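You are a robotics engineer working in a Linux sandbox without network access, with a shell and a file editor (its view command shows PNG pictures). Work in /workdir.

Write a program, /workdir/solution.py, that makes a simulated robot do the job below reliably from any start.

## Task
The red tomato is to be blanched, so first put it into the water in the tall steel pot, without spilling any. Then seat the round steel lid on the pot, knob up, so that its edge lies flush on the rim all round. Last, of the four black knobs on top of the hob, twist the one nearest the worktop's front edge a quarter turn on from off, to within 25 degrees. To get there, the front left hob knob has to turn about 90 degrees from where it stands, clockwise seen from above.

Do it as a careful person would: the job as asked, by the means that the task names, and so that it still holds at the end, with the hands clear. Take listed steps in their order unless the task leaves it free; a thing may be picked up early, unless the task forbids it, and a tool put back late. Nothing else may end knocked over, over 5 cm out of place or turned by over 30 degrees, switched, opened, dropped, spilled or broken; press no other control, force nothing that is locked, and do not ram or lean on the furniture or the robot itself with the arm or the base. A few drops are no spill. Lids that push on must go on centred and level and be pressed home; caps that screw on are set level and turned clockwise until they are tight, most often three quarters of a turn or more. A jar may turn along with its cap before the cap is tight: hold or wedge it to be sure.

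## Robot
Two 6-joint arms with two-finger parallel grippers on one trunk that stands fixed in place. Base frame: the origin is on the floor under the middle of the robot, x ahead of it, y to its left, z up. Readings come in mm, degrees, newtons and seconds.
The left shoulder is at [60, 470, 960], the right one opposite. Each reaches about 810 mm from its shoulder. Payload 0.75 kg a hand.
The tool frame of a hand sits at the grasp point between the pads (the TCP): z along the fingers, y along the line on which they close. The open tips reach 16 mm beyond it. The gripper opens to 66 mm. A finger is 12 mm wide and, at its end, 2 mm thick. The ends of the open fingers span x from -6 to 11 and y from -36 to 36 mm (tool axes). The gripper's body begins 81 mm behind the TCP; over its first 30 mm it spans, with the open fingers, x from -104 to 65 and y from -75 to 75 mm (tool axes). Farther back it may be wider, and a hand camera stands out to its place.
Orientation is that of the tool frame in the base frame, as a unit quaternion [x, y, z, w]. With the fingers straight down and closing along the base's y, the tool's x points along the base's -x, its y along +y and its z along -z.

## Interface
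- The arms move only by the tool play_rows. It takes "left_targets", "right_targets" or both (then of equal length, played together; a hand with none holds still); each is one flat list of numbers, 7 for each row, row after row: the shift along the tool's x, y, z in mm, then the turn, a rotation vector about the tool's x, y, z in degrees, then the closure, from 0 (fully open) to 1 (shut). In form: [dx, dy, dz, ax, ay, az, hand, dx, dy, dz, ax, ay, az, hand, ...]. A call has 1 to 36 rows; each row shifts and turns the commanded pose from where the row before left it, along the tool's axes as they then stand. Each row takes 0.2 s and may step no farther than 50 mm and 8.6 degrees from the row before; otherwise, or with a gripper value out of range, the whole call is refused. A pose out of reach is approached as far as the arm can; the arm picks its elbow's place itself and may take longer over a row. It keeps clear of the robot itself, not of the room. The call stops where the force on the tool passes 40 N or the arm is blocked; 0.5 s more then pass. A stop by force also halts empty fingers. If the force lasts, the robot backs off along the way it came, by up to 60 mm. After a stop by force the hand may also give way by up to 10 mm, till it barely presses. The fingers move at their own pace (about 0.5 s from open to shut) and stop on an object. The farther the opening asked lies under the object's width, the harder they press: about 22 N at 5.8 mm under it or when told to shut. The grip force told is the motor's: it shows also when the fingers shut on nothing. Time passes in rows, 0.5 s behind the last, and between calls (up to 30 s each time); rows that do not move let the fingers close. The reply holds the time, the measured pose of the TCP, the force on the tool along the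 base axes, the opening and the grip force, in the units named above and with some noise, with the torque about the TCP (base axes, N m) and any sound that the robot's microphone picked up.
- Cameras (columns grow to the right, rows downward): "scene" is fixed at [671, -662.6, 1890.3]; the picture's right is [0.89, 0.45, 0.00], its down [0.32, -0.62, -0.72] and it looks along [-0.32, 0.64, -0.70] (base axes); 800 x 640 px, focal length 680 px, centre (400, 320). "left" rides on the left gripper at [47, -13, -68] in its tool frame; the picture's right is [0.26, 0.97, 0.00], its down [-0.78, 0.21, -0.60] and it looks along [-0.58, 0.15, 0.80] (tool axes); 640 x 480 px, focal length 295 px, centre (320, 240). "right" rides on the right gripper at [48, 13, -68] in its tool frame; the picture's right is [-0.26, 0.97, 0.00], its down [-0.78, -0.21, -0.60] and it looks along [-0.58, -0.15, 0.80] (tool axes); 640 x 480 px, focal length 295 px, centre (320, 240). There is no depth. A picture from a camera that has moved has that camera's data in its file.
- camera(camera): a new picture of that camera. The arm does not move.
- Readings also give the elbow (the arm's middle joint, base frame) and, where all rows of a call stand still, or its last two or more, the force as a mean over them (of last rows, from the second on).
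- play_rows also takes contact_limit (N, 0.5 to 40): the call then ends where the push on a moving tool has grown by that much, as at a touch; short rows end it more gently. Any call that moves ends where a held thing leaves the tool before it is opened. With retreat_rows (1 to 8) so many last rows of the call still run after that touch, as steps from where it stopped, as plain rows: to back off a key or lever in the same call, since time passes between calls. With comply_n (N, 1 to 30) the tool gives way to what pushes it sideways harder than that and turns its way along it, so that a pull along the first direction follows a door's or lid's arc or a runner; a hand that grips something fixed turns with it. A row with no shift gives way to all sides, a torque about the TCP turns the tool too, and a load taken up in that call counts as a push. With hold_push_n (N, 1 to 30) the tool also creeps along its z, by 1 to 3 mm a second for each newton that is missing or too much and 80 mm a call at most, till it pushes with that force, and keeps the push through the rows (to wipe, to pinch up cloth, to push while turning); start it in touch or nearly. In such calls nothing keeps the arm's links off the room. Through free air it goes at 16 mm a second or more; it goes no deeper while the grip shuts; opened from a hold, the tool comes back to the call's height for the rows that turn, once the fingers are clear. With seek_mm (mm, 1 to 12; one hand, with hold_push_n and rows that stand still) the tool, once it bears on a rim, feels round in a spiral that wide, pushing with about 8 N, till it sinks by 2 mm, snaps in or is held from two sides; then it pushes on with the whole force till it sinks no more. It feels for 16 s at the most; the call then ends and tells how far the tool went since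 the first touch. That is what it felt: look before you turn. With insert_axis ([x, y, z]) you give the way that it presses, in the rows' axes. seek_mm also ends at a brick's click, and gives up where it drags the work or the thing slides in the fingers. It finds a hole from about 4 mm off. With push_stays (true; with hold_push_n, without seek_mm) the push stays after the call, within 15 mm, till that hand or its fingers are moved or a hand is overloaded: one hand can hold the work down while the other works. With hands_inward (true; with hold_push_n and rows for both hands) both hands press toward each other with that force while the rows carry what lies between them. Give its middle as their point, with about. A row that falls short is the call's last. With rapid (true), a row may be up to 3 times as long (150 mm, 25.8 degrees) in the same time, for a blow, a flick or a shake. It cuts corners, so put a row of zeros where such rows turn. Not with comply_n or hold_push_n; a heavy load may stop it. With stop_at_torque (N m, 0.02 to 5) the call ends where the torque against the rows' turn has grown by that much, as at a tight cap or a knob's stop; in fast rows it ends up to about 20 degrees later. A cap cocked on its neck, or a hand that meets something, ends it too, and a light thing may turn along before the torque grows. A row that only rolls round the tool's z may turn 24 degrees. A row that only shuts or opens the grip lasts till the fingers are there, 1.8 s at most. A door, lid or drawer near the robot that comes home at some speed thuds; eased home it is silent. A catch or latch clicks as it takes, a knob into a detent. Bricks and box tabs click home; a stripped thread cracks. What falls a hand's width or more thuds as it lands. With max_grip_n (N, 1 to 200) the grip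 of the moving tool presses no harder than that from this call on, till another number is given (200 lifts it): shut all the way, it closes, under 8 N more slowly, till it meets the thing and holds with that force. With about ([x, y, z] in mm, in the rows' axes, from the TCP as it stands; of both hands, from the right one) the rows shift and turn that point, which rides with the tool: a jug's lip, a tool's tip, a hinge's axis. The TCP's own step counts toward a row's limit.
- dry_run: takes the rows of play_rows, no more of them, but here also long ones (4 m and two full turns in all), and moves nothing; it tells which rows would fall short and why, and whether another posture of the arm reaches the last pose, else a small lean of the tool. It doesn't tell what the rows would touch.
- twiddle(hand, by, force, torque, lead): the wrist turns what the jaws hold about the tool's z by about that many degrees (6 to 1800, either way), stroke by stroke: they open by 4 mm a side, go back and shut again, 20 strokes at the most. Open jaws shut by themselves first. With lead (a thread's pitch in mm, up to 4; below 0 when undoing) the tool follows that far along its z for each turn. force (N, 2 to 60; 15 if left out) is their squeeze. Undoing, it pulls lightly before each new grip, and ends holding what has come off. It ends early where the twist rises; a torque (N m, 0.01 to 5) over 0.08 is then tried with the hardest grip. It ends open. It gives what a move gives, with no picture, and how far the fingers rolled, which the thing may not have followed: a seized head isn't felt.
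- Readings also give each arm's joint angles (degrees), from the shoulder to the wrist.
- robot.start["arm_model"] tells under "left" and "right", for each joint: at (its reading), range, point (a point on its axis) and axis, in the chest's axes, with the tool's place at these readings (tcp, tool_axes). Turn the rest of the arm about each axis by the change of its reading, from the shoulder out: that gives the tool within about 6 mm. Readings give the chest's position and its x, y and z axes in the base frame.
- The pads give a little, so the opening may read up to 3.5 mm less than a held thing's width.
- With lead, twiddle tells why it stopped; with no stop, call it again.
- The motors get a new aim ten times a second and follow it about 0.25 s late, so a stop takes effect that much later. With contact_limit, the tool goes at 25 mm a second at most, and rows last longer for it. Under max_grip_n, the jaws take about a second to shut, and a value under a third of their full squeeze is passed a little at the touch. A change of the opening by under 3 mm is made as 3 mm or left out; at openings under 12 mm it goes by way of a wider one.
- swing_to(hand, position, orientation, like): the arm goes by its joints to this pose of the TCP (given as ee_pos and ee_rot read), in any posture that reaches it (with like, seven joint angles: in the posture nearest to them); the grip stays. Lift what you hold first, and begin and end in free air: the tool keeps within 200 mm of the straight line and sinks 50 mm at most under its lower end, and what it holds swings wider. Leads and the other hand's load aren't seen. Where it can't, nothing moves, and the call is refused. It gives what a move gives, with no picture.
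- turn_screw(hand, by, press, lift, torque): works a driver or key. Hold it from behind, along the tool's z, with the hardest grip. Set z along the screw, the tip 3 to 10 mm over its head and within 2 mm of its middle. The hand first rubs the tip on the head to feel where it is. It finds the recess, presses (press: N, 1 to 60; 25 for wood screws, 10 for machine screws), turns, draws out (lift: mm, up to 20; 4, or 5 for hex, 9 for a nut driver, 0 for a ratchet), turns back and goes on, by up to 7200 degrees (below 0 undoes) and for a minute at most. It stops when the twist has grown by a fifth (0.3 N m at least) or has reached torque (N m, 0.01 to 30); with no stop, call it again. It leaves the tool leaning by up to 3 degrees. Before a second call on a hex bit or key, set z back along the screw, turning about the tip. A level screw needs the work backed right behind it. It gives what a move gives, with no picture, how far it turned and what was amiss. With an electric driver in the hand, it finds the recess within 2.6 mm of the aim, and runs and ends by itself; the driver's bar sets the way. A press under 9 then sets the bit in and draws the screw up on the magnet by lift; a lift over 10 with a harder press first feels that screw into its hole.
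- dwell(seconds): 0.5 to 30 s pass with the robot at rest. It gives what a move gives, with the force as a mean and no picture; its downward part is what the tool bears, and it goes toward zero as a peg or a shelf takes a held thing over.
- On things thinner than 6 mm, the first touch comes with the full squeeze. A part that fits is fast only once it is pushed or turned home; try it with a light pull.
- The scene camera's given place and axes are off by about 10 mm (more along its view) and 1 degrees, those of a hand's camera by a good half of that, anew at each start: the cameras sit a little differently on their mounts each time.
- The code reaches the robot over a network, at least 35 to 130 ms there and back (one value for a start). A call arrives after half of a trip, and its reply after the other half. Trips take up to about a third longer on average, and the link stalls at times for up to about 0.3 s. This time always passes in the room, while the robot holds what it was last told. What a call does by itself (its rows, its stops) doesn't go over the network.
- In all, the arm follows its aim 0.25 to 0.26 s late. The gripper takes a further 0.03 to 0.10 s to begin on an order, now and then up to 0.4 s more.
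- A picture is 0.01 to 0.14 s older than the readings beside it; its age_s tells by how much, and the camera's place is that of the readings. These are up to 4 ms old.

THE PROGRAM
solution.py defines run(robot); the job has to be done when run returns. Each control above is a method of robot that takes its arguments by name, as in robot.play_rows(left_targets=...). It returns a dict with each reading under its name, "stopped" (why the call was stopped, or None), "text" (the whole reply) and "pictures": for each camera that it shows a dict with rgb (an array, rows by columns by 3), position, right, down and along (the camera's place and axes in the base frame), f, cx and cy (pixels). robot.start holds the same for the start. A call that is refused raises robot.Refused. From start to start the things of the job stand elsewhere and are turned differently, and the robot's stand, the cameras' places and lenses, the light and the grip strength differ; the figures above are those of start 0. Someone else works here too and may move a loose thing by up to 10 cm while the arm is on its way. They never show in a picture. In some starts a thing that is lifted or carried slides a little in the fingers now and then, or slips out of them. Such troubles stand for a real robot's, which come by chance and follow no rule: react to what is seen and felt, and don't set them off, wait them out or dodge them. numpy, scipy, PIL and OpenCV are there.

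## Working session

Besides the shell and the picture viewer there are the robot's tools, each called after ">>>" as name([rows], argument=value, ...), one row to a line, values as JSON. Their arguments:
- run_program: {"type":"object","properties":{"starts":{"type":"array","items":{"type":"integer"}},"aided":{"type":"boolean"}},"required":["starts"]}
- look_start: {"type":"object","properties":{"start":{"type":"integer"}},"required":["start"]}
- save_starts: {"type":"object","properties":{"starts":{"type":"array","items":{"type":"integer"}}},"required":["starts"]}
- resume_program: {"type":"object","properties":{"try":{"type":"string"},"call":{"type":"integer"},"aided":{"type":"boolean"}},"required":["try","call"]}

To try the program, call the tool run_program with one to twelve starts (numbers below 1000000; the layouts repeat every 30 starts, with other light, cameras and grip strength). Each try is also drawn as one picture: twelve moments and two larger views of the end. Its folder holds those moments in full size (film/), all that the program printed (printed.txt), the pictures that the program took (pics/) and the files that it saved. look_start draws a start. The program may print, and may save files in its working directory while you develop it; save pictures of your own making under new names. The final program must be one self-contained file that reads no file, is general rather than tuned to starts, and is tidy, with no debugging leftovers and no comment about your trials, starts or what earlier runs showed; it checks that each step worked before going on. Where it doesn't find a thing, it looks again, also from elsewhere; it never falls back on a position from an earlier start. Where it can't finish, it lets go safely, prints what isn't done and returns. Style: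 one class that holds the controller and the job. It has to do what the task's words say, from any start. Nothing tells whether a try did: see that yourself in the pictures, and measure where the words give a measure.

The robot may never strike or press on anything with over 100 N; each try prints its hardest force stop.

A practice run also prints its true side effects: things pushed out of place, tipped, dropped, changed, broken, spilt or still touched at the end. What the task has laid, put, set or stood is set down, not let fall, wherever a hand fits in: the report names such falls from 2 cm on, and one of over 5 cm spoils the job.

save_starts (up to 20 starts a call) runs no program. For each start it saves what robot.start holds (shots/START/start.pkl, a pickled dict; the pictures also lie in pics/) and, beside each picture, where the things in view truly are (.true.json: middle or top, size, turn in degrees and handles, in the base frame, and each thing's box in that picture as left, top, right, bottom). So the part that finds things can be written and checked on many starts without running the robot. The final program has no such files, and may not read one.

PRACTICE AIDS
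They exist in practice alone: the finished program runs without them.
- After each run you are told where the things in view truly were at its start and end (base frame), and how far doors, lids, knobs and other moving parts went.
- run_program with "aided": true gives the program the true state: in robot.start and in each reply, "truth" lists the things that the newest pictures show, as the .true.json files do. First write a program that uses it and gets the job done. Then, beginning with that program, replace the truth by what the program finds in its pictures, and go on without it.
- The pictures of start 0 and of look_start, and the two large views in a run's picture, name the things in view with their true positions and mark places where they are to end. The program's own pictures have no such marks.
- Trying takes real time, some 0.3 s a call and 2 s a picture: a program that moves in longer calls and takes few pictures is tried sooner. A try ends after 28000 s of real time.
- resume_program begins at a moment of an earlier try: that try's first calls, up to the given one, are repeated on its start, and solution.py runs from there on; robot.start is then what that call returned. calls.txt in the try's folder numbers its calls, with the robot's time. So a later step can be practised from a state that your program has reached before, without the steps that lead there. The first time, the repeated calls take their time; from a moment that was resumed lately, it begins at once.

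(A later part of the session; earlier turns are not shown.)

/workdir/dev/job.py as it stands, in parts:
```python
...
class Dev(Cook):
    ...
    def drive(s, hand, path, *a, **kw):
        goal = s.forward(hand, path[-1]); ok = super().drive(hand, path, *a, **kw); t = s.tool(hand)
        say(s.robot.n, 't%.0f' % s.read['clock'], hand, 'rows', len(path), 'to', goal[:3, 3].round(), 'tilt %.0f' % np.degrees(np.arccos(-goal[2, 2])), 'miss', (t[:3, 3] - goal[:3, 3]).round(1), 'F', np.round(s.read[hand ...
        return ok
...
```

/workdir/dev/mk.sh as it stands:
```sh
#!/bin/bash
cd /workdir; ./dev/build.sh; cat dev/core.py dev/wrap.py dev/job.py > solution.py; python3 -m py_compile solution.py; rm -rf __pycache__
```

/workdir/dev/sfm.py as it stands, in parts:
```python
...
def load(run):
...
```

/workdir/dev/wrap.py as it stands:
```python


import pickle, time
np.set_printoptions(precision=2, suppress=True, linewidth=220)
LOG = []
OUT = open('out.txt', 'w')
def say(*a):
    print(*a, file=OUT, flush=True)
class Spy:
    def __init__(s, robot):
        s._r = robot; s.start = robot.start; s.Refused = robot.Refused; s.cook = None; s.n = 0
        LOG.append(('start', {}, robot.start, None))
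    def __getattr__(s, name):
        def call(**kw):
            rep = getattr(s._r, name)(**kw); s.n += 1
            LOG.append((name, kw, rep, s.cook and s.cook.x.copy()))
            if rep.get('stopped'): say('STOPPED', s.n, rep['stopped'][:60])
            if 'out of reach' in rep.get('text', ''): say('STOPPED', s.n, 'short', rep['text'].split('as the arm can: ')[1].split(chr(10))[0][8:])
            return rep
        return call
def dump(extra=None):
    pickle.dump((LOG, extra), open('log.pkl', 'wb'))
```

```bash
cd /workdir; cp solution.py dev/solution_020.py; ls runs/020_start118 runs/020_start118/pics | head -80 | tr '\n' ' '; echo; wc -c runs/020_*/printed.txt | tail -13; sed -n 1,120p runs/020_start118/calls.txt | cut -c1-150
```

```text
runs/020_start118: calls.txt film film.png pics printed.txt solution.py  runs/020_start118/pics: 000_left.json 000_left.png 000_right.json 000_right.png 000_scene.json 000_scene.png 002_left.json 002_left.png 005_right.json 005_right.png 007_left.json 007_left.png 010_left.json 010_left.png 013_left.json 013_left.png 015_left.json 015_left.png 018_left.json 018_left.png 020_left.json 020_left.png 031_scene.json 031_scene.png 032_left.json 032_left.png 040_scene.json 040_scene.png 042_scene.json 042_scene.png 044_scene.json 044_scene.png 050_left.json 050_left.png 052_left.json 052_left.png 055_right.json 055_right.png 057_right.json 057_right.png 060_left.json 060_left.png 066_left.json 066_left.png 067_scene.json 067_scene.png 072_left.json 072_left.png 074_left.json 074_left.png 077_left.json 077_left.png 078_scene.json 078_scene.png 086_scene.json 086_scene.png 089_scene.json 089_scene.png 090_right.json 090_right.png 093_scene.json 093_scene.png 094_right.json 094_right.png 102_scene.json 102_scene.png 103_right.json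 103_right.png 113_left.json 113_left.png 114_scene.json 
0 runs/020_start101/printed.txt
0 runs/020_start106/printed.txt
0 runs/020_start109/printed.txt
0 runs/020_start111/printed.txt
0 runs/020_start115/printed.txt
0 runs/020_start118/printed.txt
0 runs/020_start119/printed.txt
0 runs/020_start120/printed.txt
0 runs/020_start121/printed.txt
0 runs/020_start122/printed.txt
0 runs/020_start124/printed.txt
0 runs/020_start128/printed.txt
0 total
1 3.8 s swing_to
2 3.9 s camera
3 6.1 s swing_to
4 6.2 s camera
5 10.9 s play_rows
6 10.9 s camera
7 14.4 s play_rows
8 14.4 s camera
9 20.0 s play_rows
10 20.1 s camera
11 22.8 s play_rows
12 22.8 s camera
13 27.0 s play_rows
14 27.0 s camera
15 29.4 s play_rows
16 29.5 s camera
17 31.5 s play_rows
18 32.5 s play_rows
19 34.4 s play_rows
20 36.6 s play_rows
21 42.3 s play_rows
22 45.3 s play_rows
23 48.5 s play_rows
24 48.5 s camera
25 48.9 s camera
26 54.5 s play_rows
27 55.9 s play_rows
28 59.8 s play_rows
29 61.3 s play_rows
30 62.9 s play_rows
31 63.0 s camera
32 64.2 s play_rows
33 64.3 s camera
34 65.9 s play_rows
35 66.0 s camera
36 69.7 s play_rows
37 72.7 s play_rows
38 79.6 s play_rows
39 79.7 s camera
40 84.0 s play_rows
41 84.0 s camera
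42 87.4 s play_rows
43 87.5 s camera
44 91.2 s play_rows
45 91.3 s camera
46 95.5 s play_rows
47 95.6 s camera
48 99.6 s play_rows
49 100.6 s play_rows
50 101.6 s play_rows
51 102.6 s play_rows
52 102.6 s camera
53 103.3 s camera
54 104.9 s play_rows
55 106.9 s play_rows
56 111.3 s play_rows
57 111.3 s camera
58 115.0 s play_rows
59 115.0 s camera
60 118.9 s play_rows
61 118.9 s camera
62 119.6 s camera
63 122.0 s play_rows
64 123.0 s play_rows
65 124.0 s play_rows
66 125.3 s play_rows
67 126.3 s play_rows
68 128.5 s play_rows
69 128.6 s camera
70 135.5 s play_rows
71 135.6 s camera
72 136.1 s camera
73 138.3 s play_rows
74 139.2 s play_rows
75 139.3 s camera
76 139.8 s camera
77 142.2 s play_rows
78 143.1 s play_rows
79 144.1 s play_rows
80 145.1 s play_rows
81 146.1 s play_rows
82 147.0 s play_rows
83 147.1 s camera
84 147.5 s camera
85 148.8 s play_rows
86 149.8 s play_rows
87 150.8 s play_rows
88 151.7 s play_rows
89 152.7 s play_rows
90 154.1 s play_rows
91 156.0 s play_rows
92 162.0 s play_rows
93 162.1 s camera
94 162.4 s camera
95 162.8 s camera
96 167.8 s play_rows
97 171.4 s play_rows
98 171.5 s camera
99 173.1 s play_rows
100 180.2 s play_rows
101 180.3 s camera
102 180.6 s camera
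103 183.1 s play_rows
104 184.0 s play_rows
105 185.4 s play_rows
106 189.6 s play_rows
107 190.9 s play_rows
108 192.9 s play_rows
109 194.5 s play_rows
110 199.0 s play_rows
111 199.1 s camera
112 200.8 s play_rows
113 204.9 s play_rows
```

```bash
cd /workdir && cat dev/sheet.py && cat > dev/inpot.py <<'EOF'
# contact sheet: the left-hand picture that looks most steeply into the open pot after the dip, and the last scene film frame
import sys,glob,json,numpy as np,cv2,re
ims=[]
for d in sorted(sum([glob.glob(f'runs/{a}*') for a in sys.argv[1:]],[])):
    fs=sorted(glob.glob(d+'/pics/*.png'))
    rights=[f for f in fs if f.endswith('right.png')]
    cut=rights[2]   # first look of the watcher after the survey
    lefts=[f for f in fs if f.endswith('left.png') and f<cut]
    f=lefts[-2]
    im=cv2.imread(f);im=cv2.resize(im,(400,300));cv2.putText(im,d.split('start')[1]+' '+f.split('/')[-1][:3],(5,22),0,.7,(0,255,0),2);ims.append(im)
while len(ims)%4: ims.append(0*ims[0])
cv2.imwrite('dev/a.png',np.vstack([np.hstack(ims[i:i+4]) for i in range(0,len(ims),4)]))
EOF
python3 dev/inpot.py 020
```

```text
import cv2,numpy as np,sys,glob
def sheet(files,out='dev/a.png',cols=4,w=480,gamma=0.7):
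    ims=[]
    for f in files:
        im=cv2.imread(f) if isinstance(f,str) else f
        im=(255*(im/255.)**gamma).astype(np.uint8)
        im=cv2.resize(im,(w,w*3//4),interpolation=cv2.INTER_AREA)
        if isinstance(f,str): cv2.putText(im,f.split('/')[-1][:-4],(5,18),0,0.6,(0,255,0),1)
        ims.append(im)
    while len(ims)%cols: ims.append(ims[0]*0)
    cv2.imwrite(out,np.vstack([np.hstack(ims[i:i+cols]) for i in range(0,len(ims),cols)]))
if __name__=='__main__':
    sheet(sys.argv[3:],cols=int(sys.argv[1]),w=int(sys.argv[2]))
```

View /workdir/dev/a.png

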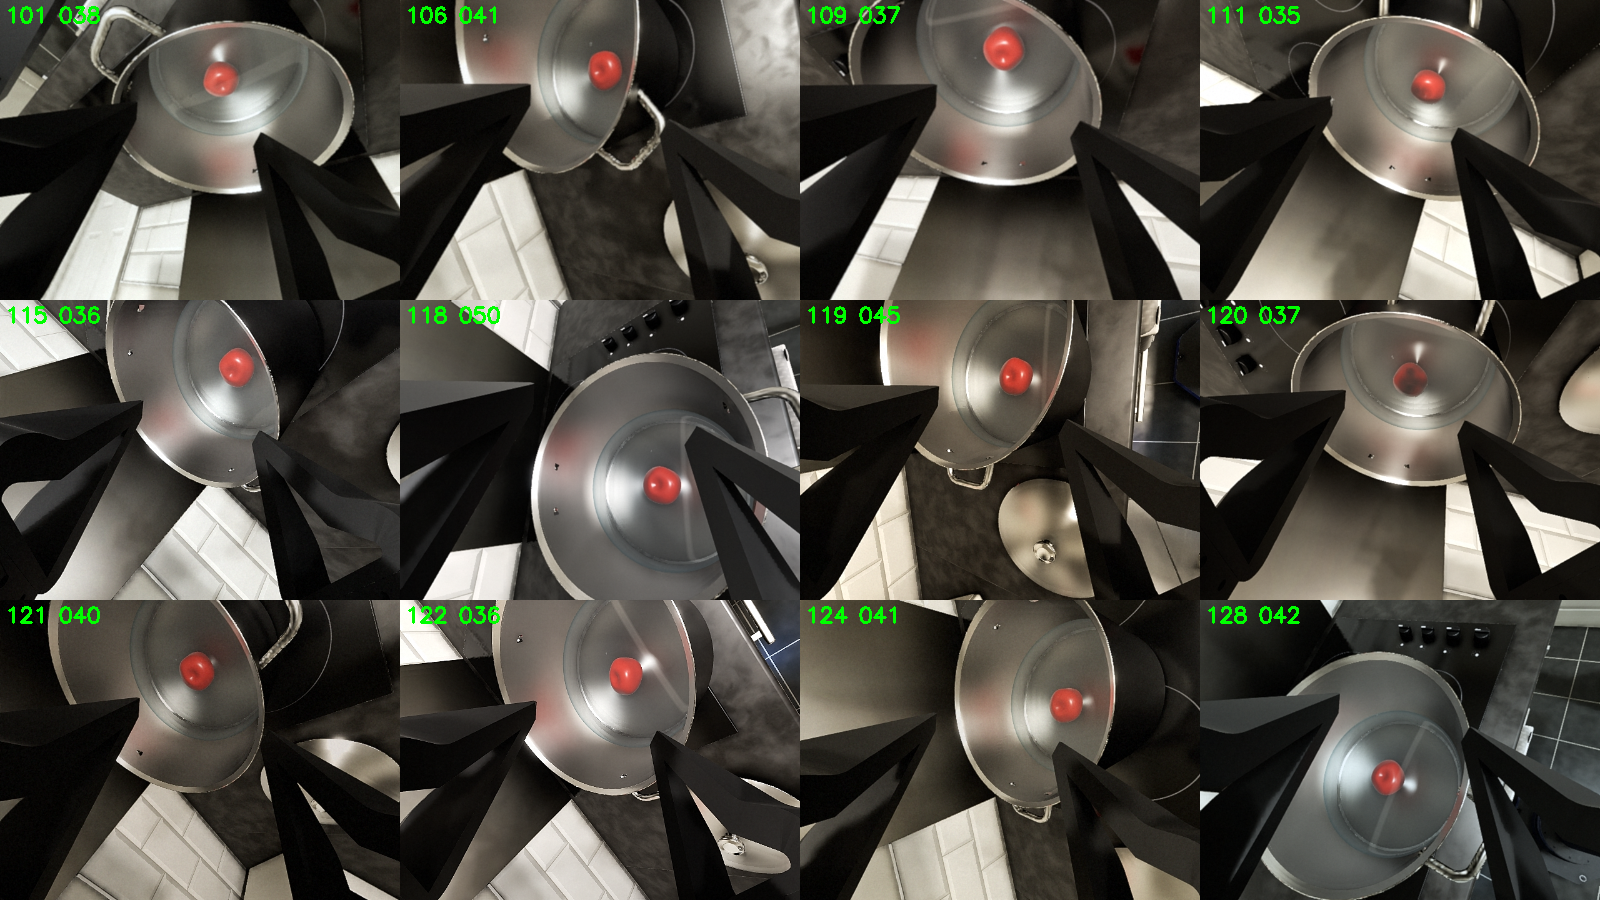

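View /workdir/runs/020_start118/film.png

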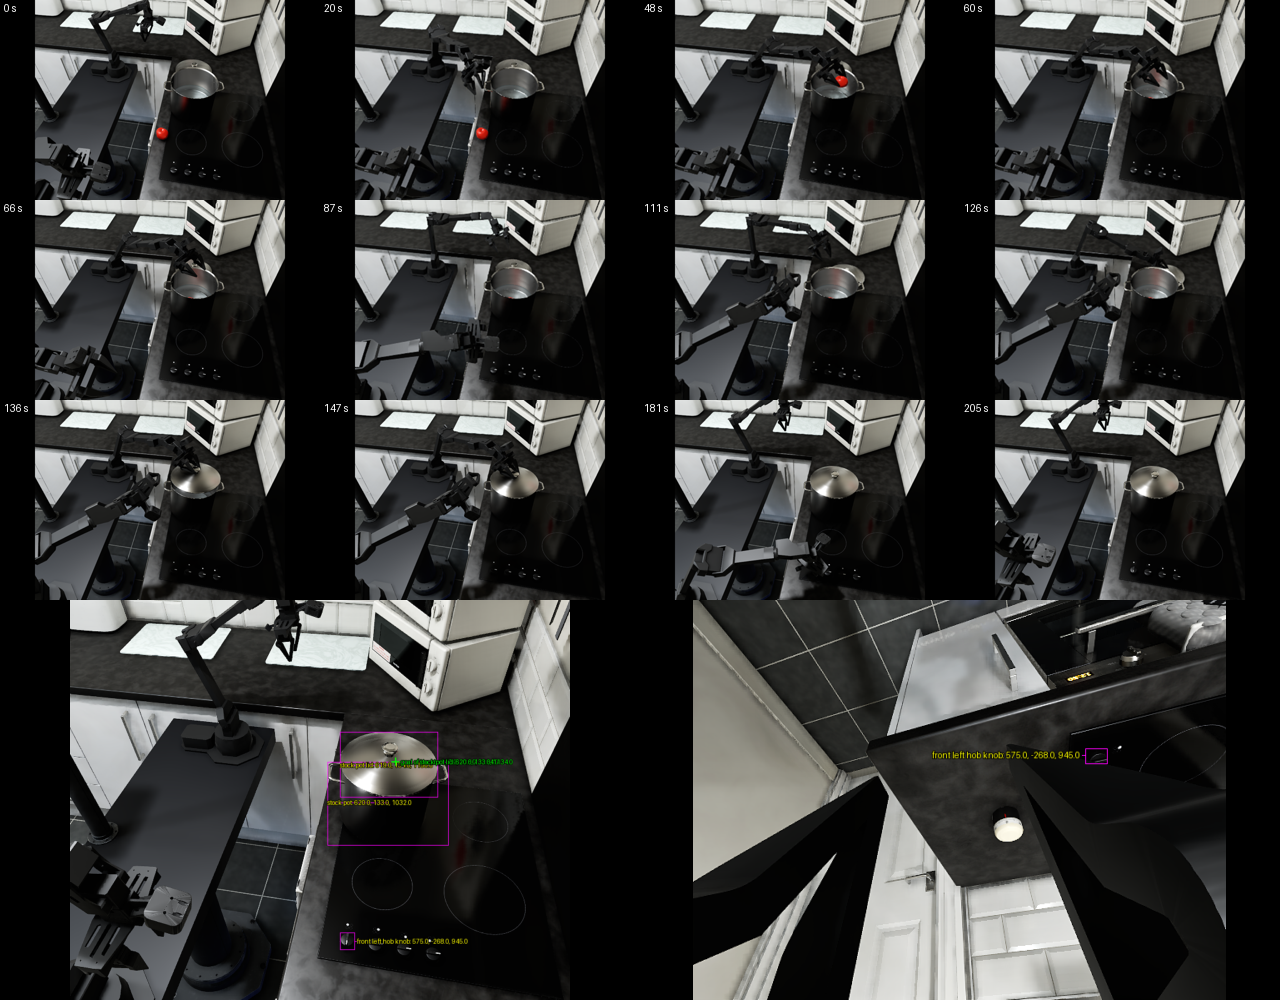

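```bash
cd /workdir && sed -i "s/np.degrees(np.arccos(-goal\[2, 2\]))/np.degrees(np.arccos(np.clip(-goal[2, 2], -1, 1)))/" dev/wrap.py && ./dev/mk.sh && cat dev/cq.py
```

```text
# commanded vs read joints of some calls: cq.py RUN first last
import sys,pickle,numpy as np
sys.path.insert(0,'dev')
from core import *
np.set_printoptions(precision=2,suppress=True,linewidth=200)
L=pickle.load(open('runs/'+sys.argv[1]+'/log.pkl','rb'))[0]
class R: pass
r=R();r.start=L[0][2];c=Cook(r);cmd={}
for n,(name,kw,rep,x) in enumerate(L[1:],1):
    if name=='camera': continue
    c.note(rep)
    if name=='swing_to':
        h=kw['hand'];cmd[h]=rigid(kw['position'],Rotation.from_quat(kw['orientation']).as_rotvec(degrees=True));qs=[]
    else:
        h='left' if 'left_targets' in kw else 'right';qs=[]
        for row in np.reshape(kw[h+'_targets'],(-1,7)): cmd[h]=cmd[h]@twist(row[:6]);qs.append(c.solve(h,cmd[h]))
    q=c.solve(h,cmd[h])
    if int(sys.argv[2])<=n<=int(sys.argv[3]): print(n,h[0],'read',c.joints[h],'cmd-read',q-c.joints[h],'F',np.round(rep[h+'_wrist_force']),'minel %.0f'%min([k[2] for k in qs]+[999]),len(qs))
    if rep['stopped']: cmd[h]=c.read_pose(h)
```

>>> run_program(starts=[118,58,88,38,68,59], aided=true)

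```text
start 118: the program ran to its end; ended at 190 s after 98 calls; force stops 4, the hardest at 40 N; side effects: none; picture: runs/021_start118/film.png
truly, at the start (base frame, mm): tomato middle [494.0, -89.0, 955.0], turned -91.0 degrees; stock pot middle [620.0, 133.0, 1032.0], turned 9.0 degrees; stock pot lid middle [613.0, 469.0, 960.0], turned 86.0 degrees; front left hob knob middle [575.0, -268.0, 945.0], turned to 0.0 degrees (shut 0.0, open 165.0); dial middle [700.0, -450.0, 978.0], turned to 0.0 degrees (shut 0.0, open 355.0); back left hob knob middle [637.0, -268.0, 945.0], turned to 0.0 degrees (shut 0.0, open 165.0)
truly, at the end (base frame, mm): stock pot middle [620.0, 133.0, 1032.0], turned 9.0 degrees; stock pot lid middle [619.0, 133.0, 1150.0], turned 54.0 degrees; front left hob knob middle [575.0, -268.0, 945.0], turned to 90.6 degrees (shut 0.0, open 165.0)
truly, parts that move: front left hob knob turns from 0 (shut) to 165 (open) degrees: 0 at the start, 0 to 90.6 on the way, 90.6 at the end; dial turns from 0 (shut) to 355 (open) degrees: 0 at the start, 0 to 0 on the way, 0 at the end; back left hob knob turns from 0 (shut) to 165 (open) degrees: 0 at the start, 0 to 0 on the way, 0 at the end; upper microwave timer dial turns from 0 (shut) to 300 (open) degrees: 0 at the start, 0 to 0 on the way, 0 at the end; lower microwave power dial turns from 0 (shut) to 180 (open) degrees: 180 at the start, 180 to 180 on the way, 180 at the end; lower microwave timer dial turns from 0 (shut) to 300 (open) degrees: 0 at the start, 0 to 0 on the way, 0 at the end; upper microwave power dial turns from 0 (shut) to 180 (open) degrees: 180 at the start, 180 to 180 on the way, 180 at the end; back right hob knob turns from 0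 (shut) to 165 (open) degrees: 0 at the start, 0 to 0 on the way, 0 at the end

start 58: the program ran to its end; ended at 196 s after 96 calls; force stops 0; side effects: none; picture: runs/021_start58/film.png
truly, at the start (base frame, mm): tomato middle [494.0, -89.0, 955.0], turned -91.0 degrees; stock pot middle [620.0, 133.0, 1032.0], turned 9.0 degrees; stock pot lid middle [613.0, 469.0, 960.0], turned 86.0 degrees; front left hob knob middle [575.0, -268.0, 945.0], turned to 0.0 degrees (shut 0.0, open 165.0); dial middle [700.0, -450.0, 978.0], turned to 0.0 degrees (shut 0.0, open 355.0); back left hob knob middle [637.0, -268.0, 945.0], turned to 0.0 degrees (shut 0.0, open 165.0)
truly, at the end (base frame, mm): stock pot middle [620.0, 133.0, 1032.0], turned 9.0 degrees; stock pot lid middle [620.0, 134.0, 1150.0], turned 58.0 degrees; front left hob knob middle [575.0, -268.0, 945.0], turned to 90.6 degrees (shut 0.0, open 165.0)
truly, parts that move: front left hob knob turns from 0 (shut) to 165 (open) degrees: 0 at the start, 0 to 90.6 on the way, 90.6 at the end; dial turns from 0 (shut) to 355 (open) degrees: 0 at the start, 0 to 0 on the way, 0 at the end; back left hob knob turns from 0 (shut) to 165 (open) degrees: 0 at the start, 0 to 0 on the way, 0 at the end; upper microwave timer dial turns from 0 (shut) to 300 (open) degrees: 0 at the start, 0 to 0 on the way, 0 at the end; lower microwave power dial turns from 0 (shut) to 180 (open) degrees: 180 at the start, 180 to 180 on the way, 180 at the end; lower microwave timer dial turns from 0 (shut) to 300 (open) degrees: 0 at the start, 0 to 0 on the way, 0 at the end; oven function dial turns from 0 (shut) to 180 (open) degrees: 0 at the start, 0 to 0 on the way, 0 at the end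; oven temperature dial turns from 0 (shut) to 240 (open) degrees: 0 at the start, 0 to 0 on the way, 0 at the end

start 88: the program ran to its end; ended at 169 s after 81 calls; force stops 0; side effects: none; picture: runs/021_start88/film.png
truly, at the start (base frame, mm): tomato middle [494.0, -89.0, 955.0], turned -91.0 degrees; stock pot middle [620.0, 133.0, 1032.0], turned 9.0 degrees; stock pot lid middle [613.0, 469.0, 960.0], turned 86.0 degrees; front left hob knob middle [575.0, -268.0, 945.0], turned to 0.0 degrees (shut 0.0, open 165.0); dial middle [700.0, -450.0, 978.0], turned to 0.0 degrees (shut 0.0, open 355.0); back left hob knob middle [637.0, -268.0, 945.0], turned to 0.0 degrees (shut 0.0, open 165.0)
truly, at the end (base frame, mm): stock pot middle [620.0, 133.0, 1032.0], turned 9.0 degrees; stock pot lid middle [619.0, 133.0, 1150.0], turned 51.0 degrees; front left hob knob middle [575.0, -268.0, 945.0], turned to 90.8 degrees (shut 0.0, open 165.0)
truly, parts that move: front left hob knob turns from 0 (shut) to 165 (open) degrees: 0 at the start, 0 to 90.8 on the way, 90.8 at the end; dial turns from 0 (shut) to 355 (open) degrees: 0 at the start, 0 to 0 on the way, 0 at the end; back left hob knob turns from 0 (shut) to 165 (open) degrees: 0 at the start, 0 to 0 on the way, 0 at the end; lower microwave timer dial turns from 0 (shut) to 300 (open) degrees: 0 at the start, 0 to 0 on the way, 0 at the end; upper microwave timer dial turns from 0 (shut) to 300 (open) degrees: 0 at the start, 0 to 0 on the way, 0 at the end; lower microwave power dial turns from 0 (shut) to 180 (open) degrees: 180 at the start, 180 to 180 on the way, 180 at the end; upper microwave power dial turns from 0 (shut) to 180 (open) degrees: 180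 at the start, 180 to 180 on the way, 180 at the end; oven function dial turns from 0 (shut) to 180 (open) degrees: 0 at the start, 0 to 0 on the way, 0 at the end

start 38: the program ran to its end; ended at 172 s after 88 calls; force stops 0; side effects: none; picture: runs/021_start38/film.png
truly, at the start (base frame, mm): tomato middle [494.0, -39.0, 955.0], turned -91.0 degrees; stock pot middle [623.0, 137.0, 1032.0], turned 169.0 degrees; stock pot lid middle [570.0, 480.0, 960.0], turned -90.0 degrees; front left hob knob middle [575.0, -218.0, 945.0], turned to 0.0 degrees (shut 0.0, open 165.0); dial middle [700.0, -400.0, 978.0], turned to 0.0 degrees (shut 0.0, open 355.0)
truly, at the end (base frame, mm): stock pot middle [623.0, 137.0, 1032.0], turned 169.0 degrees; stock pot lid middle [622.0, 138.0, 1150.0], turned -123.0 degrees; front left hob knob middle [575.0, -218.0, 945.0], turned to 90.7 degrees (shut 0.0, open 165.0)
truly, parts that move: front left hob knob turns from 0 (shut) to 165 (open) degrees: 0 at the start, 0 to 90.7 on the way, 90.7 at the end; dial turns from 0 (shut) to 355 (open) degrees: 0 at the start, 0 to 0 on the way, 0 at the end; lower microwave power dial turns from 0 (shut) to 180 (open) degrees: 180 at the start, 180 to 180 on the way, 180 at the end; back left hob knob turns from 0 (shut) to 165 (open) degrees: 0 at the start, 0 to 0 on the way, 0 at the end; oven function dial turns from 0 (shut) to 180 (open) degrees: 0 at the start, 0 to 0 on the way, 0 at the end; lower microwave timer dial turns from 0 (shut) to 300 (open) degrees: 0 at the start, 0 to 0 on the way, 0 at the end; oven temperature dial turns from 0 (shut) to 240 (open) degrees: 0 at the start, 0 to 0 on the way, 0 at the end; back right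 hob knob turns from 0 (shut) to 165 (open) degrees: 0 at the start, 0 to 0 on the way, 0 at the end

start 68: the program ran to its end; ended at 178 s after 90 calls; force stops 0; side effects: none; picture: runs/021_start68/film.png
truly, at the start (base frame, mm): tomato middle [494.0, -39.0, 955.0], turned -91.0 degrees; stock pot middle [623.0, 137.0, 1032.0], turned 169.0 degrees; stock pot lid middle [570.0, 480.0, 960.0], turned -90.0 degrees; front left hob knob middle [575.0, -218.0, 945.0], turned to 0.0 degrees (shut 0.0, open 165.0); dial middle [700.0, -400.0, 978.0], turned to 0.0 degrees (shut 0.0, open 355.0)
truly, at the end (base frame, mm): stock pot middle [623.0, 137.0, 1032.0], turned 169.0 degrees; stock pot lid middle [623.0, 138.0, 1150.0], turned -121.0 degrees; front left hob knob middle [575.0, -218.0, 945.0], turned to 90.2 degrees (shut 0.0, open 165.0)
truly, parts that move: front left hob knob turns from 0 (shut) to 165 (open) degrees: 0 at the start, 0 to 90.2 on the way, 90.2 at the end; dial turns from 0 (shut) to 355 (open) degrees: 0 at the start, 0 to 0 on the way, 0 at the end; lower microwave power dial turns from 0 (shut) to 180 (open) degrees: 180 at the start, 180 to 180 on the way, 180 at the end; upper microwave timer dial turns from 0 (shut) to 300 (open) degrees: 0 at the start, 0 to 0 on the way, 0 at the end; back left hob knob turns from 0 (shut) to 165 (open) degrees: 0 at the start, 0 to 0 on the way, 0 at the end; oven function dial turns from 0 (shut) to 180 (open) degrees: 0 at the start, 0 to 0 on the way, 0 at the end; lower microwave timer dial turns from 0 (shut) to 300 (open) degrees: 0 at the start, 0 to 0 on the way, 0 at the end; oven temperature dial turns from 0 (shut) to 240 (open) degrees: 0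 at the start, 0 to 0 on the way, 0 at the end

start 59: the program ran to its end; ended at 167 s after 84 calls; force stops 0; side effects: none; picture: runs/021_start59/film.png
truly, at the start (base frame, mm): tomato middle [494.0, -39.0, 955.0], turned -91.0 degrees; stock pot middle [625.0, 175.0, 1032.0], turned -94.0 degrees; stock pot lid middle [570.0, 480.0, 960.0], turned -90.0 degrees; front left hob knob middle [575.0, -218.0, 945.0], turned to 0.0 degrees (shut 0.0, open 165.0); dial middle [700.0, -400.0, 978.0], turned to 0.0 degrees (shut 0.0, open 355.0)
truly, at the end (base frame, mm): stock pot middle [625.0, 175.0, 1032.0], turned -94.0 degrees; stock pot lid middle [625.0, 175.0, 1150.0], turned -120.0 degrees; front left hob knob middle [575.0, -218.0, 945.0], turned to 89.5 degrees (shut 0.0, open 165.0)
truly, parts that move: front left hob knob turns from 0 (shut) to 165 (open) degrees: 0 at the start, 0 to 89.5 on the way, 89.5 at the end; dial turns from 0 (shut) to 355 (open) degrees: 0 at the start, 0 to 0 on the way, 0 at the end; lower microwave power dial turns from 0 (shut) to 180 (open) degrees: 180 at the start, 180 to 180 on the way, 180 at the end; upper microwave timer dial turns from 0 (shut) to 300 (open) degrees: 0 at the start, 0 to 0 on the way, 0 at the end; back left hob knob turns from 0 (shut) to 165 (open) degrees: 0 at the start, 0 to 0 on the way, 0 at the end; oven function dial turns from 0 (shut) to 180 (open) degrees: 0 at the start, 0 to 0 on the way, 0 at the end; back right hob knob turns from 0 (shut) to 165 (open) degrees: 0 at the start, 0 to 0 on the way, 0 at the end; oven temperature dial turns from 0 (shut) to 240 (open) degrees: 0 at the start, 0 to 0 on the way, 0 at the end
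```

```bash
cd /workdir && python3 dev/sm.py 021; python3 dev/cq.py 021_start118 19 42; grep -n "" runs/021_start118/out.txt | sed -n 26,62p | cut -c1-140
```

```text
021_start118: tom1 lid1 knob1 F39 el31 w56.9/37.8/30.6 rel z991.[ 0.9 -1.4 7.3] ang87.0 T tilt [-0.2 -0.2] rel [-0.6 -0.4 4.5] [1120, 1180] NO:24l-pot,51l-lid,86r-hob 
    STOPPED 27 stopped in row 15 (left hand): the force on the tool passed 
    27 t62 left rows 14 to [ 647.   80. 1181.] tilt 69 miss [-2.1  4.5 -0.6] F [-21.  14. -14.] w 65.9 FAILED
    STOPPED 30 stopped in row 4 (left hand): the force on the tool passed i
    30 t65 left rows 13 to [ 556.  142. 1332.] tilt 71 miss [  80.3  -55.5 -113.5] F [-28.  19. -17.] w 65.9 FAILED
    STOPPED 32 stopped in row 3 (left hand): the force on the tool passed i
    32 t67 left rows 13 to [ 546.  146. 1345.] tilt 72 miss [  86.   -57.  -120.7] F [-21.  14. -12.] w 65.9 FAILED
    STOPPED 34 stopped in row 3 (left hand): the force on the tool passed i
    34 t69 left rows 12 to [ 549.  145. 1342.] tilt 72 miss [  80.6  -53.9 -109.5] F [ 6. -4.  9.] w 65.9 FAILED
021_start38: tom1 lid1 knob1 F33 el29 w55.0/38.2/29.9 rel z993.[-0.5 1.8 0.6] ang87.0 T tilt [-0.2 -0.1] rel [-0.7 0.4 4.6] [1120, 1180] NO:43l-lid,77r-hob 
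021_start58: tom1 lid2 knob1 F38 el30 w56.8/37.6/29.6 rel z995.[-0.2 -1.9 -2. ] ang87.0 T tilt [-0.3 -0.1] rel [-0.2 0.5 3.9] [1120, 1180] NO:42l-lid,51l-lid,63s-pot 
     43 see scene lid ok 0.03/0.04/0.1 0.74/0.85/1.2 moved [-50.3 -32.1 -0.1] err [ -3.2 8.6 -19. ] tilt [ 0. -0.]
    == take_lid -> False
021_start59: tom1 lid1 knob1 F33 el40 w55.5/38.1/30.3 rel z987.[-0.3 0.3 -1.2] ang87.0 T tilt [-0.2 0. ] rel [-0.2 0.3 3.9] [1120, 1180] NO:24l-pot,43l-lid,51s-pot,54s-pot 
021_start68: tom1 lid1 knob1 F33 el30 w55.6/38.1/30.8 rel z994.[ 0.8 -0.3 -2. ] ang87.0 T tilt [-0.4 0.2] rel [-0. 1.5 4.7] [1120, 1180] NO:42l-lid,51s-pot,58s-pot,59r-pot,79r-hob 
021_start88: tom1 lid1 knob1 F38 el31 w57.0/38.2/30.1 rel z991.[-0.3 0.5 0.1] ang87.0 T tilt [-0.2 0. ] rel [-1.3 -0.5 3.9] [1120, 1180] NO:24l-pot,42l-lid,53s-pot 
19 l read [-55.51  40.62  50.79  18.11  33.98 -25.53] cmd-read [-0.02 -3.63 -0.23  0.17 -0.43 -0.23] F [ 2. -4. -7.] minel 51 8
20 l read [-33.47  25.93  53.6   -0.41  30.19  -4.29] cmd-read [-0.14 -0.9   0.01  0.78 -0.32 -0.84] F [-12.   7.  -4.] minel 51 19
21 l read [-33.53  24.01  31.56  -0.21  53.74  -4.18] cmd-read [-0.25 -3.22  0.88  0.58 -1.18 -0.42] F [ -4.   4. -14.] minel 32 12
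22 l read [-33.7   39.31  31.82   0.37  38.79  -4.63] cmd-read [-0.14 -1.54  1.53  0.18 -1.82 -0.35] F [-5.  6. -0.] minel 32 13
25 l read [-31.42  46.02  35.68   0.73  66.57  -3.32] cmd-read [ 0.17 -0.5   0.18  0.03  0.09  0.09] F [ 1. -2.  5.] minel 32 18
26 l read [-31.39  46.46  35.49   0.71  67.56  -3.23] cmd-read [ 0.13 -0.94  0.37  0.05 -0.9   0.  ] F [-31.  17.  -8.] minel 36 3
27 l read [-33.52  38.38  33.06   0.39  39.36  -4.32] cmd-read [-0.38 -2.5  -1.34  0.26 -1.4  -0.55] F [-21.  14. -14.] minel 32 15
28 l read [-33.7   38.35  31.16   0.69  38.47  -4.93] cmd-read [-0.21  0.32  0.48 -0.26 -0.48  0.07] F [-28.  20. -17.] minel 32 4
30 l read [-33.72  36.13  31.98   0.18  38.71  -4.32] cmd-read [ -0.19 -16.75  -1.05   0.24  16.12  -0.53] F [-28.  19. -17.] minel 31 15
32 l read [-33.72  34.53  34.04   0.26  37.71  -4.34] cmd-read [  0.01 -16.84  -2.4   -0.09  17.05  -0.01] F [-21.  14. -12.] minel 32 15
34 l read [-33.75  33.2   35.53   0.3   36.3   -4.3 ] cmd-read [  0.05 -16.5   -1.02  -0.08  15.88  -0.06] F [ 6. -4.  9.] minel 34 14
36 l read [-33.77  18.41  35.99   0.18  50.58  -4.23] cmd-read [-0.02 -2.3  -0.01  0.23 -0.55 -0.16] F [  0.  -2. -10.] minel 36 14
37 l read [-33.7   21.15  53.28   0.2   30.06  -4.3 ] cmd-read [-0.07 -0.26  0.82  0.53 -0.63 -0.14] F [ 3. -3.  9.] minel 38 11
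38 l read [-18.79  11.    62.61 -31.39  60.1  -75.93] cmd-read [ 0.16 -2.02  0.14 -0.3   0.14 -0.08] F [22. -9. 10.] minel 54 36
39 l read [-17.23  10.28  63.28 -34.51  63.22 -82.41] cmd-read [-0.04 -2.15  0.26 -0.08 -0.21 -0.07] F [ 9. -4.  1.] minel 63 5
41 l read [  6.84   0.8   85.28 -32.49  67.1  -71.32] cmd-read [-0.22 -1.85  0.16  0.58 -0.14 -0.17] F [19.  1.  6.] minel 65 11
26:18 grip left 1.0 56.9 4.4
27:19 t38 left rows 7 to [ 485.  -85. 1035.] tilt 56 miss [ 1.5 -0.6 -5.7] F [ 2. -4. -7.] w 56.9 
28:== take_tomato -> True
29:== lower_tomato
30:20 t45 left rows 18 to [ 612.  104. 1194.] tilt 70 miss [ 2.6 -0.1 -6.7] F [-12.   7.  -4.] w 56.5 
31:21 t48 left rows 11 to [ 567.  133. 1310.] tilt 70 miss [0.8 0.  0.4] F [ -4.   4. -14.] w 56.5 
32:22 t51 left rows 12 to [ 647.   80. 1183.] tilt 70 miss [ 0.7 -0.4 -2.6] F [-5.  6. -0.] w 56.5 
33:  23 see scene pot ok 0.70/0.90/0.3 moved [-0.   0.1  0. ] err [  -6.2    1.9 1126.9]
34:  24 see left pot NO 0.18/1.00/1.2 0.18/1.00/0.5
35:25 t58 left rows 17 to [619. 133. 991.] tilt 29 miss [ 0.9 -1.4  7.3] F [ 1. -2.  5.] w 56.5 
36:26 grip left 0.0 65.9 0.1
37:STOPPED 27 stopped in row 15 (left hand): the force on the tool passed 
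38:27 t62 left rows 14 to [ 647.   80. 1181.] tilt 69 miss [-2.1  4.5 -0.6] F [-21.  14. -14.] w 65.9 FAILED
39:28 t64 left rows 3 to [ 647.   80. 1181.] tilt 69 miss [-2.9  3.3 18.3] F [-28.  20. -17.] w 65.9 
40:== lower_tomato -> True
41:  29 see scene tomato NO 
42:== tomato_in_pot
43:STOPPED 30 stopped in row 4 (left hand): the force on the tool passed i
44:30 t65 left rows 13 to [ 556.  142. 1332.] tilt 71 miss [  80.3  -55.5 -113.5] F [-28.  19. -17.] w 65.9 FAILED
45:  31 see scene pot ok 0.69/0.89/0.3 moved [ 0.1 -0.1  0. ] err [  -6.1    1.8 1127. ]
46:STOPPED 32 stopped in row 3 (left hand): the force on the tool passed i
47:32 t67 left rows 13 to [ 546.  146. 1345.] tilt 72 miss [  86.   -57.  -120.7] F [-21.  14. -12.] w 65.9 FAILED
48:  33 see scene pot ok 0.70/0.91/0.3 moved [ 0.  -0.1  0. ] err [  -6.1    1.8 1127. ]
49:STOPPED 34 stopped in row 3 (left hand): the force on the tool passed i
50:34 t69 left rows 12 to [ 549.  145. 1342.] tilt 72 miss [  80.6  -53.9 -109.5] F [ 6. -4.  9.] w 65.9 FAILED
51:  35 see scene pot ok 0.71/0.87/0.2 moved [ 0.  -0.1  0. ] err [  -6.1    1.7 1127. ]
52:36 t72 left rows 12 to [ 550.  144. 1344.] tilt 74 miss [-2.9  1.2  1.5] F [  0.  -2. -10.] w 65.9 
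53:37 t75 left rows 10 to [ 596.  114. 1242.] tilt 74 miss [0.1 0.3 3.4] F [ 3. -3.  9.] w 65.9 
54:39 t85 left rows 40 to [ 529.  216. 1212.] tilt 54 miss [-0.4  1.9 -0.1] F [ 9. -4.  1.] w 65.9 
55:  40 see left pot ok 0.55/0.97/0.9 moved [ 0.4 -0.3  0.1] err [  -5.7    1.4 1127.1]
56:== tomato_in_pot -> True
57:== seat_lid
58:== find left lid
59:41 t88 left rows 10 to [ 514.  423. 1128.] tilt 40 miss [-0.5  1.1  0.5] F [19.  1.  6.] w 65.9 
60:  42 see left lid ok 0.85/0.89/1.0 moved [-0.1  0.1  0.1] err [ -7.2   1.1 -18.8] tilt [-0. -0.]
61:== find right hob
62:43 t93 right rows 20 to [ 589. -245. 1076.] tilt 57 miss [ 0.2  0.1 -3. ] F [-18.  -3.  -5.] w 65.9 
```

```bash
cd /workdir && python3 dev/cq.py 021_start118 5 98 | grep " l " | cut -c1-125 | awk 'NR<9 || NR>24' ; python3 - <<'EOF'
import pickle
L=pickle.load(open('/workdir/runs/021_start118/log.pkl','rb'))[0]
for n in (27,30,32,34): print(n,L[n][2]['stopped'])
print(L[30][2]['text'][:900])
EOF
```

```text
5 l read [-27.16  -3.68  80.33 -29.35  46.33 -91.19] cmd-read [-0.06  0.17 -1.28 -0.49  0.09 -0.05] F [-14.   9. -12.] minel 
7 l read [  2.43  -2.65  99.21 -36.81  47.15 -75.21] cmd-read [ 0.18 -0.43  0.53 -0.26  0.09  0.46] F [ 2. -2.  6.] minel 80 
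9 l read [ -46.48   20.39   55.23  -15.23   43.64 -103.31] cmd-read [-0.06 -0.14 -0.75 -0.44 -0.64  0.26] F [-16.  17. -12.] 
11 l read [-59.67  24.4   60.53  11.01  52.62 -87.6 ] cmd-read [-0.19 -0.79  0.7   0.08 -0.27  0.36] F [ 1. -2.  5.] minel 56
13 l read [-57.67  22.67  84.5   33.9   20.16 -43.39] cmd-read [ 0.07  0.01 -0.28  0.54 -0.17 -0.21] F [-0. -5.  6.] minel 62
15 l read [-56.4   33.97  71.59  29.61  20.88 -38.39] cmd-read [ 0.1  -0.3  -0.58  0.85 -0.25 -1.03] F [-12.  20.  -1.] minel
17 l read [-55.57  42.36  61.49  26.79  22.2  -35.4 ] cmd-read [ 0.04 -0.44 -0.54  0.36 -0.36 -0.17] F [-12.  23.  -0.] minel
18 l read [-55.55  42.59  61.18  26.57  22.08 -35.23] cmd-read [ 0.03 -0.66 -0.24  0.58 -0.24 -0.35] F [-9. 14.  0.] minel 61
47 l read [-0.1   7.28 84.41  0.   56.82 -3.69] cmd-read [-0.18 -0.   -0.51  0.59 -0.18  0.33] F [-12.   1.  -4.] minel 84 16
49 l read [ -0.33   3.37 118.13   1.38  -5.18  -4.42] cmd-read [-0.04  0.03  0.46 -1.18 -0.46  1.55] F [3. 0. 7.] minel 86 16
50 l read [ -0.34   3.34 118.23  -0.29  -5.3   -2.39] cmd-read [ 0.05 -1.75  0.55  0.93 -0.34 -0.43] F [14.  1. -4.] minel 11
53 l read [ -0.37  11.76 111.53  -0.31  -6.51  -2.8 ] cmd-read [ 0.14  0.12 -0.61 -0.07 -0.51  0.04] F [-16.  -1.   2.] minel
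54 l read [ -0.32  11.89 111.27  -1.93  -6.63  -1.53] cmd-read [ 0.2   0.03 -0.49  1.56 -0.48 -1.24] F [-14.   2.   2.] minel
55 l read [ -0.27  11.94 111.16  -0.82  -6.83  -2.72] cmd-read [ 0.15 -0.02 -0.38  0.46 -0.28 -0.04] F [-16.   0.   1.] minel
56 l read [ -0.27  11.98 111.04  -0.5   -6.71  -3.09] cmd-read [ 0.15 -0.54 -0.63  0.13 -0.55  0.33] F [-9. -1. -1.] minel 11
57 l read [  0.14   6.11 104.32  -5.24   5.69   1.76] cmd-read [-0.25 -2.73 -0.99  6.69 -0.13 -6.42] F [  1.  -2. -15.] minel
59 l read [-30.72  26.51  46.07  -0.44  43.86  -3.51] cmd-read [-0.35 -0.82 -0.34  0.18 -0.82 -0.1 ] F [-24.  15. -17.] minel
62 l read [-30.97  25.74  48.98  -0.23  42.1   -2.55] cmd-read [-0.27 -3.55  0.56  0.04 -0.65 -0.02] F [ 32. -18.  13.] minel
63 l read [-31.09  25.7   48.92  -0.2   42.92  -3.11] cmd-read [-0.18 -3.51  0.71 -0.34 -0.94 -0.23] F [ 4. -2. -9.] minel 50
64 l read [-31.03  25.66  48.89  -0.8   42.7   -3.1 ] cmd-read [ 0.15 -3.47  0.84 -0.07 -1.17 -0.24] F [ 8. -7. -2.] minel 50
67 l read [-31.08  24.79  53.3   -0.78  38.59  -3.11] cmd-read [-0.22 -3.46  0.66 -0.07 -0.65 -0.25] F [ 30. -16.  11.] minel
68 l read [-31.11  24.36  54.12  -0.71  38.22  -2.91] cmd-read [-0.19 -2.    0.56 -0.15  0.   -0.44] F [ 24. -13.  10.] minel
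69 l read [-31.11  24.33  54.23  -0.72  38.08  -2.88] cmd-read [-0.19  0.15 -0.12 -0.14 -0.16 -0.47] F [-8.  5. -1.] minel 54
70 l read [-31.12  24.4   54.11  -0.71  38.2   -2.91] cmd-read [-0.19  0.04  0.11 -0.15 -0.41 -0.43] F [-24.  14.  -9.] minel
71 l read [-31.1   24.46  54.02  -0.81  38.22  -2.9 ] cmd-read [-0.2   0.02  0.1  -0.05 -0.3  -0.45] F [-15.   9.  -5.] minel
74 l read [-31.12  24.5   53.93  -0.81  38.3   -2.91] cmd-read [-0.19 -0.48 -0.12 -0.05 -0.52 -0.44] F [-8.  6. -3.] minel 54
75 l read [-31.17  24.52  53.9   -0.79  38.    -3.12] cmd-read [-0.14 -0.5  -0.1  -0.06 -0.22 -0.23] F [-1.  1.  1.] minel 54
76 l read [-31.1   15.65  63.56  -0.73  37.08  -3.52] cmd-read [ 0.11 -2.4   0.69 -0.12 -0.41  0.16] F [ 21. -13.   9.] minel
77 l read [-32.28   5.28  64.71 -25.02  51.81 -94.33] cmd-read [-0.25 -2.02  0.23  0.07  0.22 -0.43] F [ 18. -10.  10.] minel
81 l read [ -0.4  -18.85  74.19  -0.01 113.38  -3.02] cmd-read [-0.24 -0.95 -0.07  0.61  0.13  0.06] F [12. -1. 12.] minel 65
97 l read [ -0.44 -18.79  74.19   0.08 113.37  -2.81] cmd-read [-0.57  0.39 -0.86  0.52  0.31 -0.15] F [-10.   2. -16.] minel
27 stopped in row 15 (left hand): the force on the tool passed its limit at 40 N (the readings are from after the stop); the commanded pose is now the measured one
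30 stopped in row 4 (left hand): the force on the tool passed its limit at 40 N (the readings are from after the stop); the commanded pose is now the measured one
32 stopped in row 3 (left hand): the force on the tool passed its limit at 40 N (the readings are from after the stop); the commanded pose is now the measured one
34 stopped in row 3 (left hand): the force on the tool passed its limit at 40 N (the readings are from after the stop); the commanded pose is now the measured one
clock: 65.2
left_ee_pos: [637.9, 84.7, 1221.2]
left_ee_rot: [0.204, 0.777, -0.193, 0.564]
left_wrist_force: [-27.8, 19.3, -17.4]
left_torque: [-0.24, -0.24, -0.05]
left_opening: 65.9
left_grasp_force: 0.0
left_joint angles: [33.7, 36.2, 0.0, 32.0, -0.2, 38.7, 4.3]
left_elbow: [247.0, 344.9, 1167.1]
right_ee_pos: [401.8, -470.1, 1212.9]
right_ee_rot: [0.0, 0.87, 0.002, 0.492]
right_wrist_force: [1.7, 0.3, 4.2]
right_torque: [-0.03, 0.38, 0.0]
right_opening: 65.9
right_grasp_force: 0.1
right_joint angles: [-0.3, -34.4, 0.0, 110.0, 0.7, 45.4, -0.5]
right_elbow: [-60.1, -469.0, 1240.7]
left joints allow a turn about the tool's z of: [180.0, -170.0]
chest position: [-0.1, 0.0, 960.0]
chest axes: [[1.0, 0.0, 0.0], [0.0, 1.0, 0.0], [0.0, 0.0, 1.0]]
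stops so far: 2, the hardest at 40 N
stopped in row 4 (left hand): the force on the tool passed its limit at 40 N (the readings are from after the s
```

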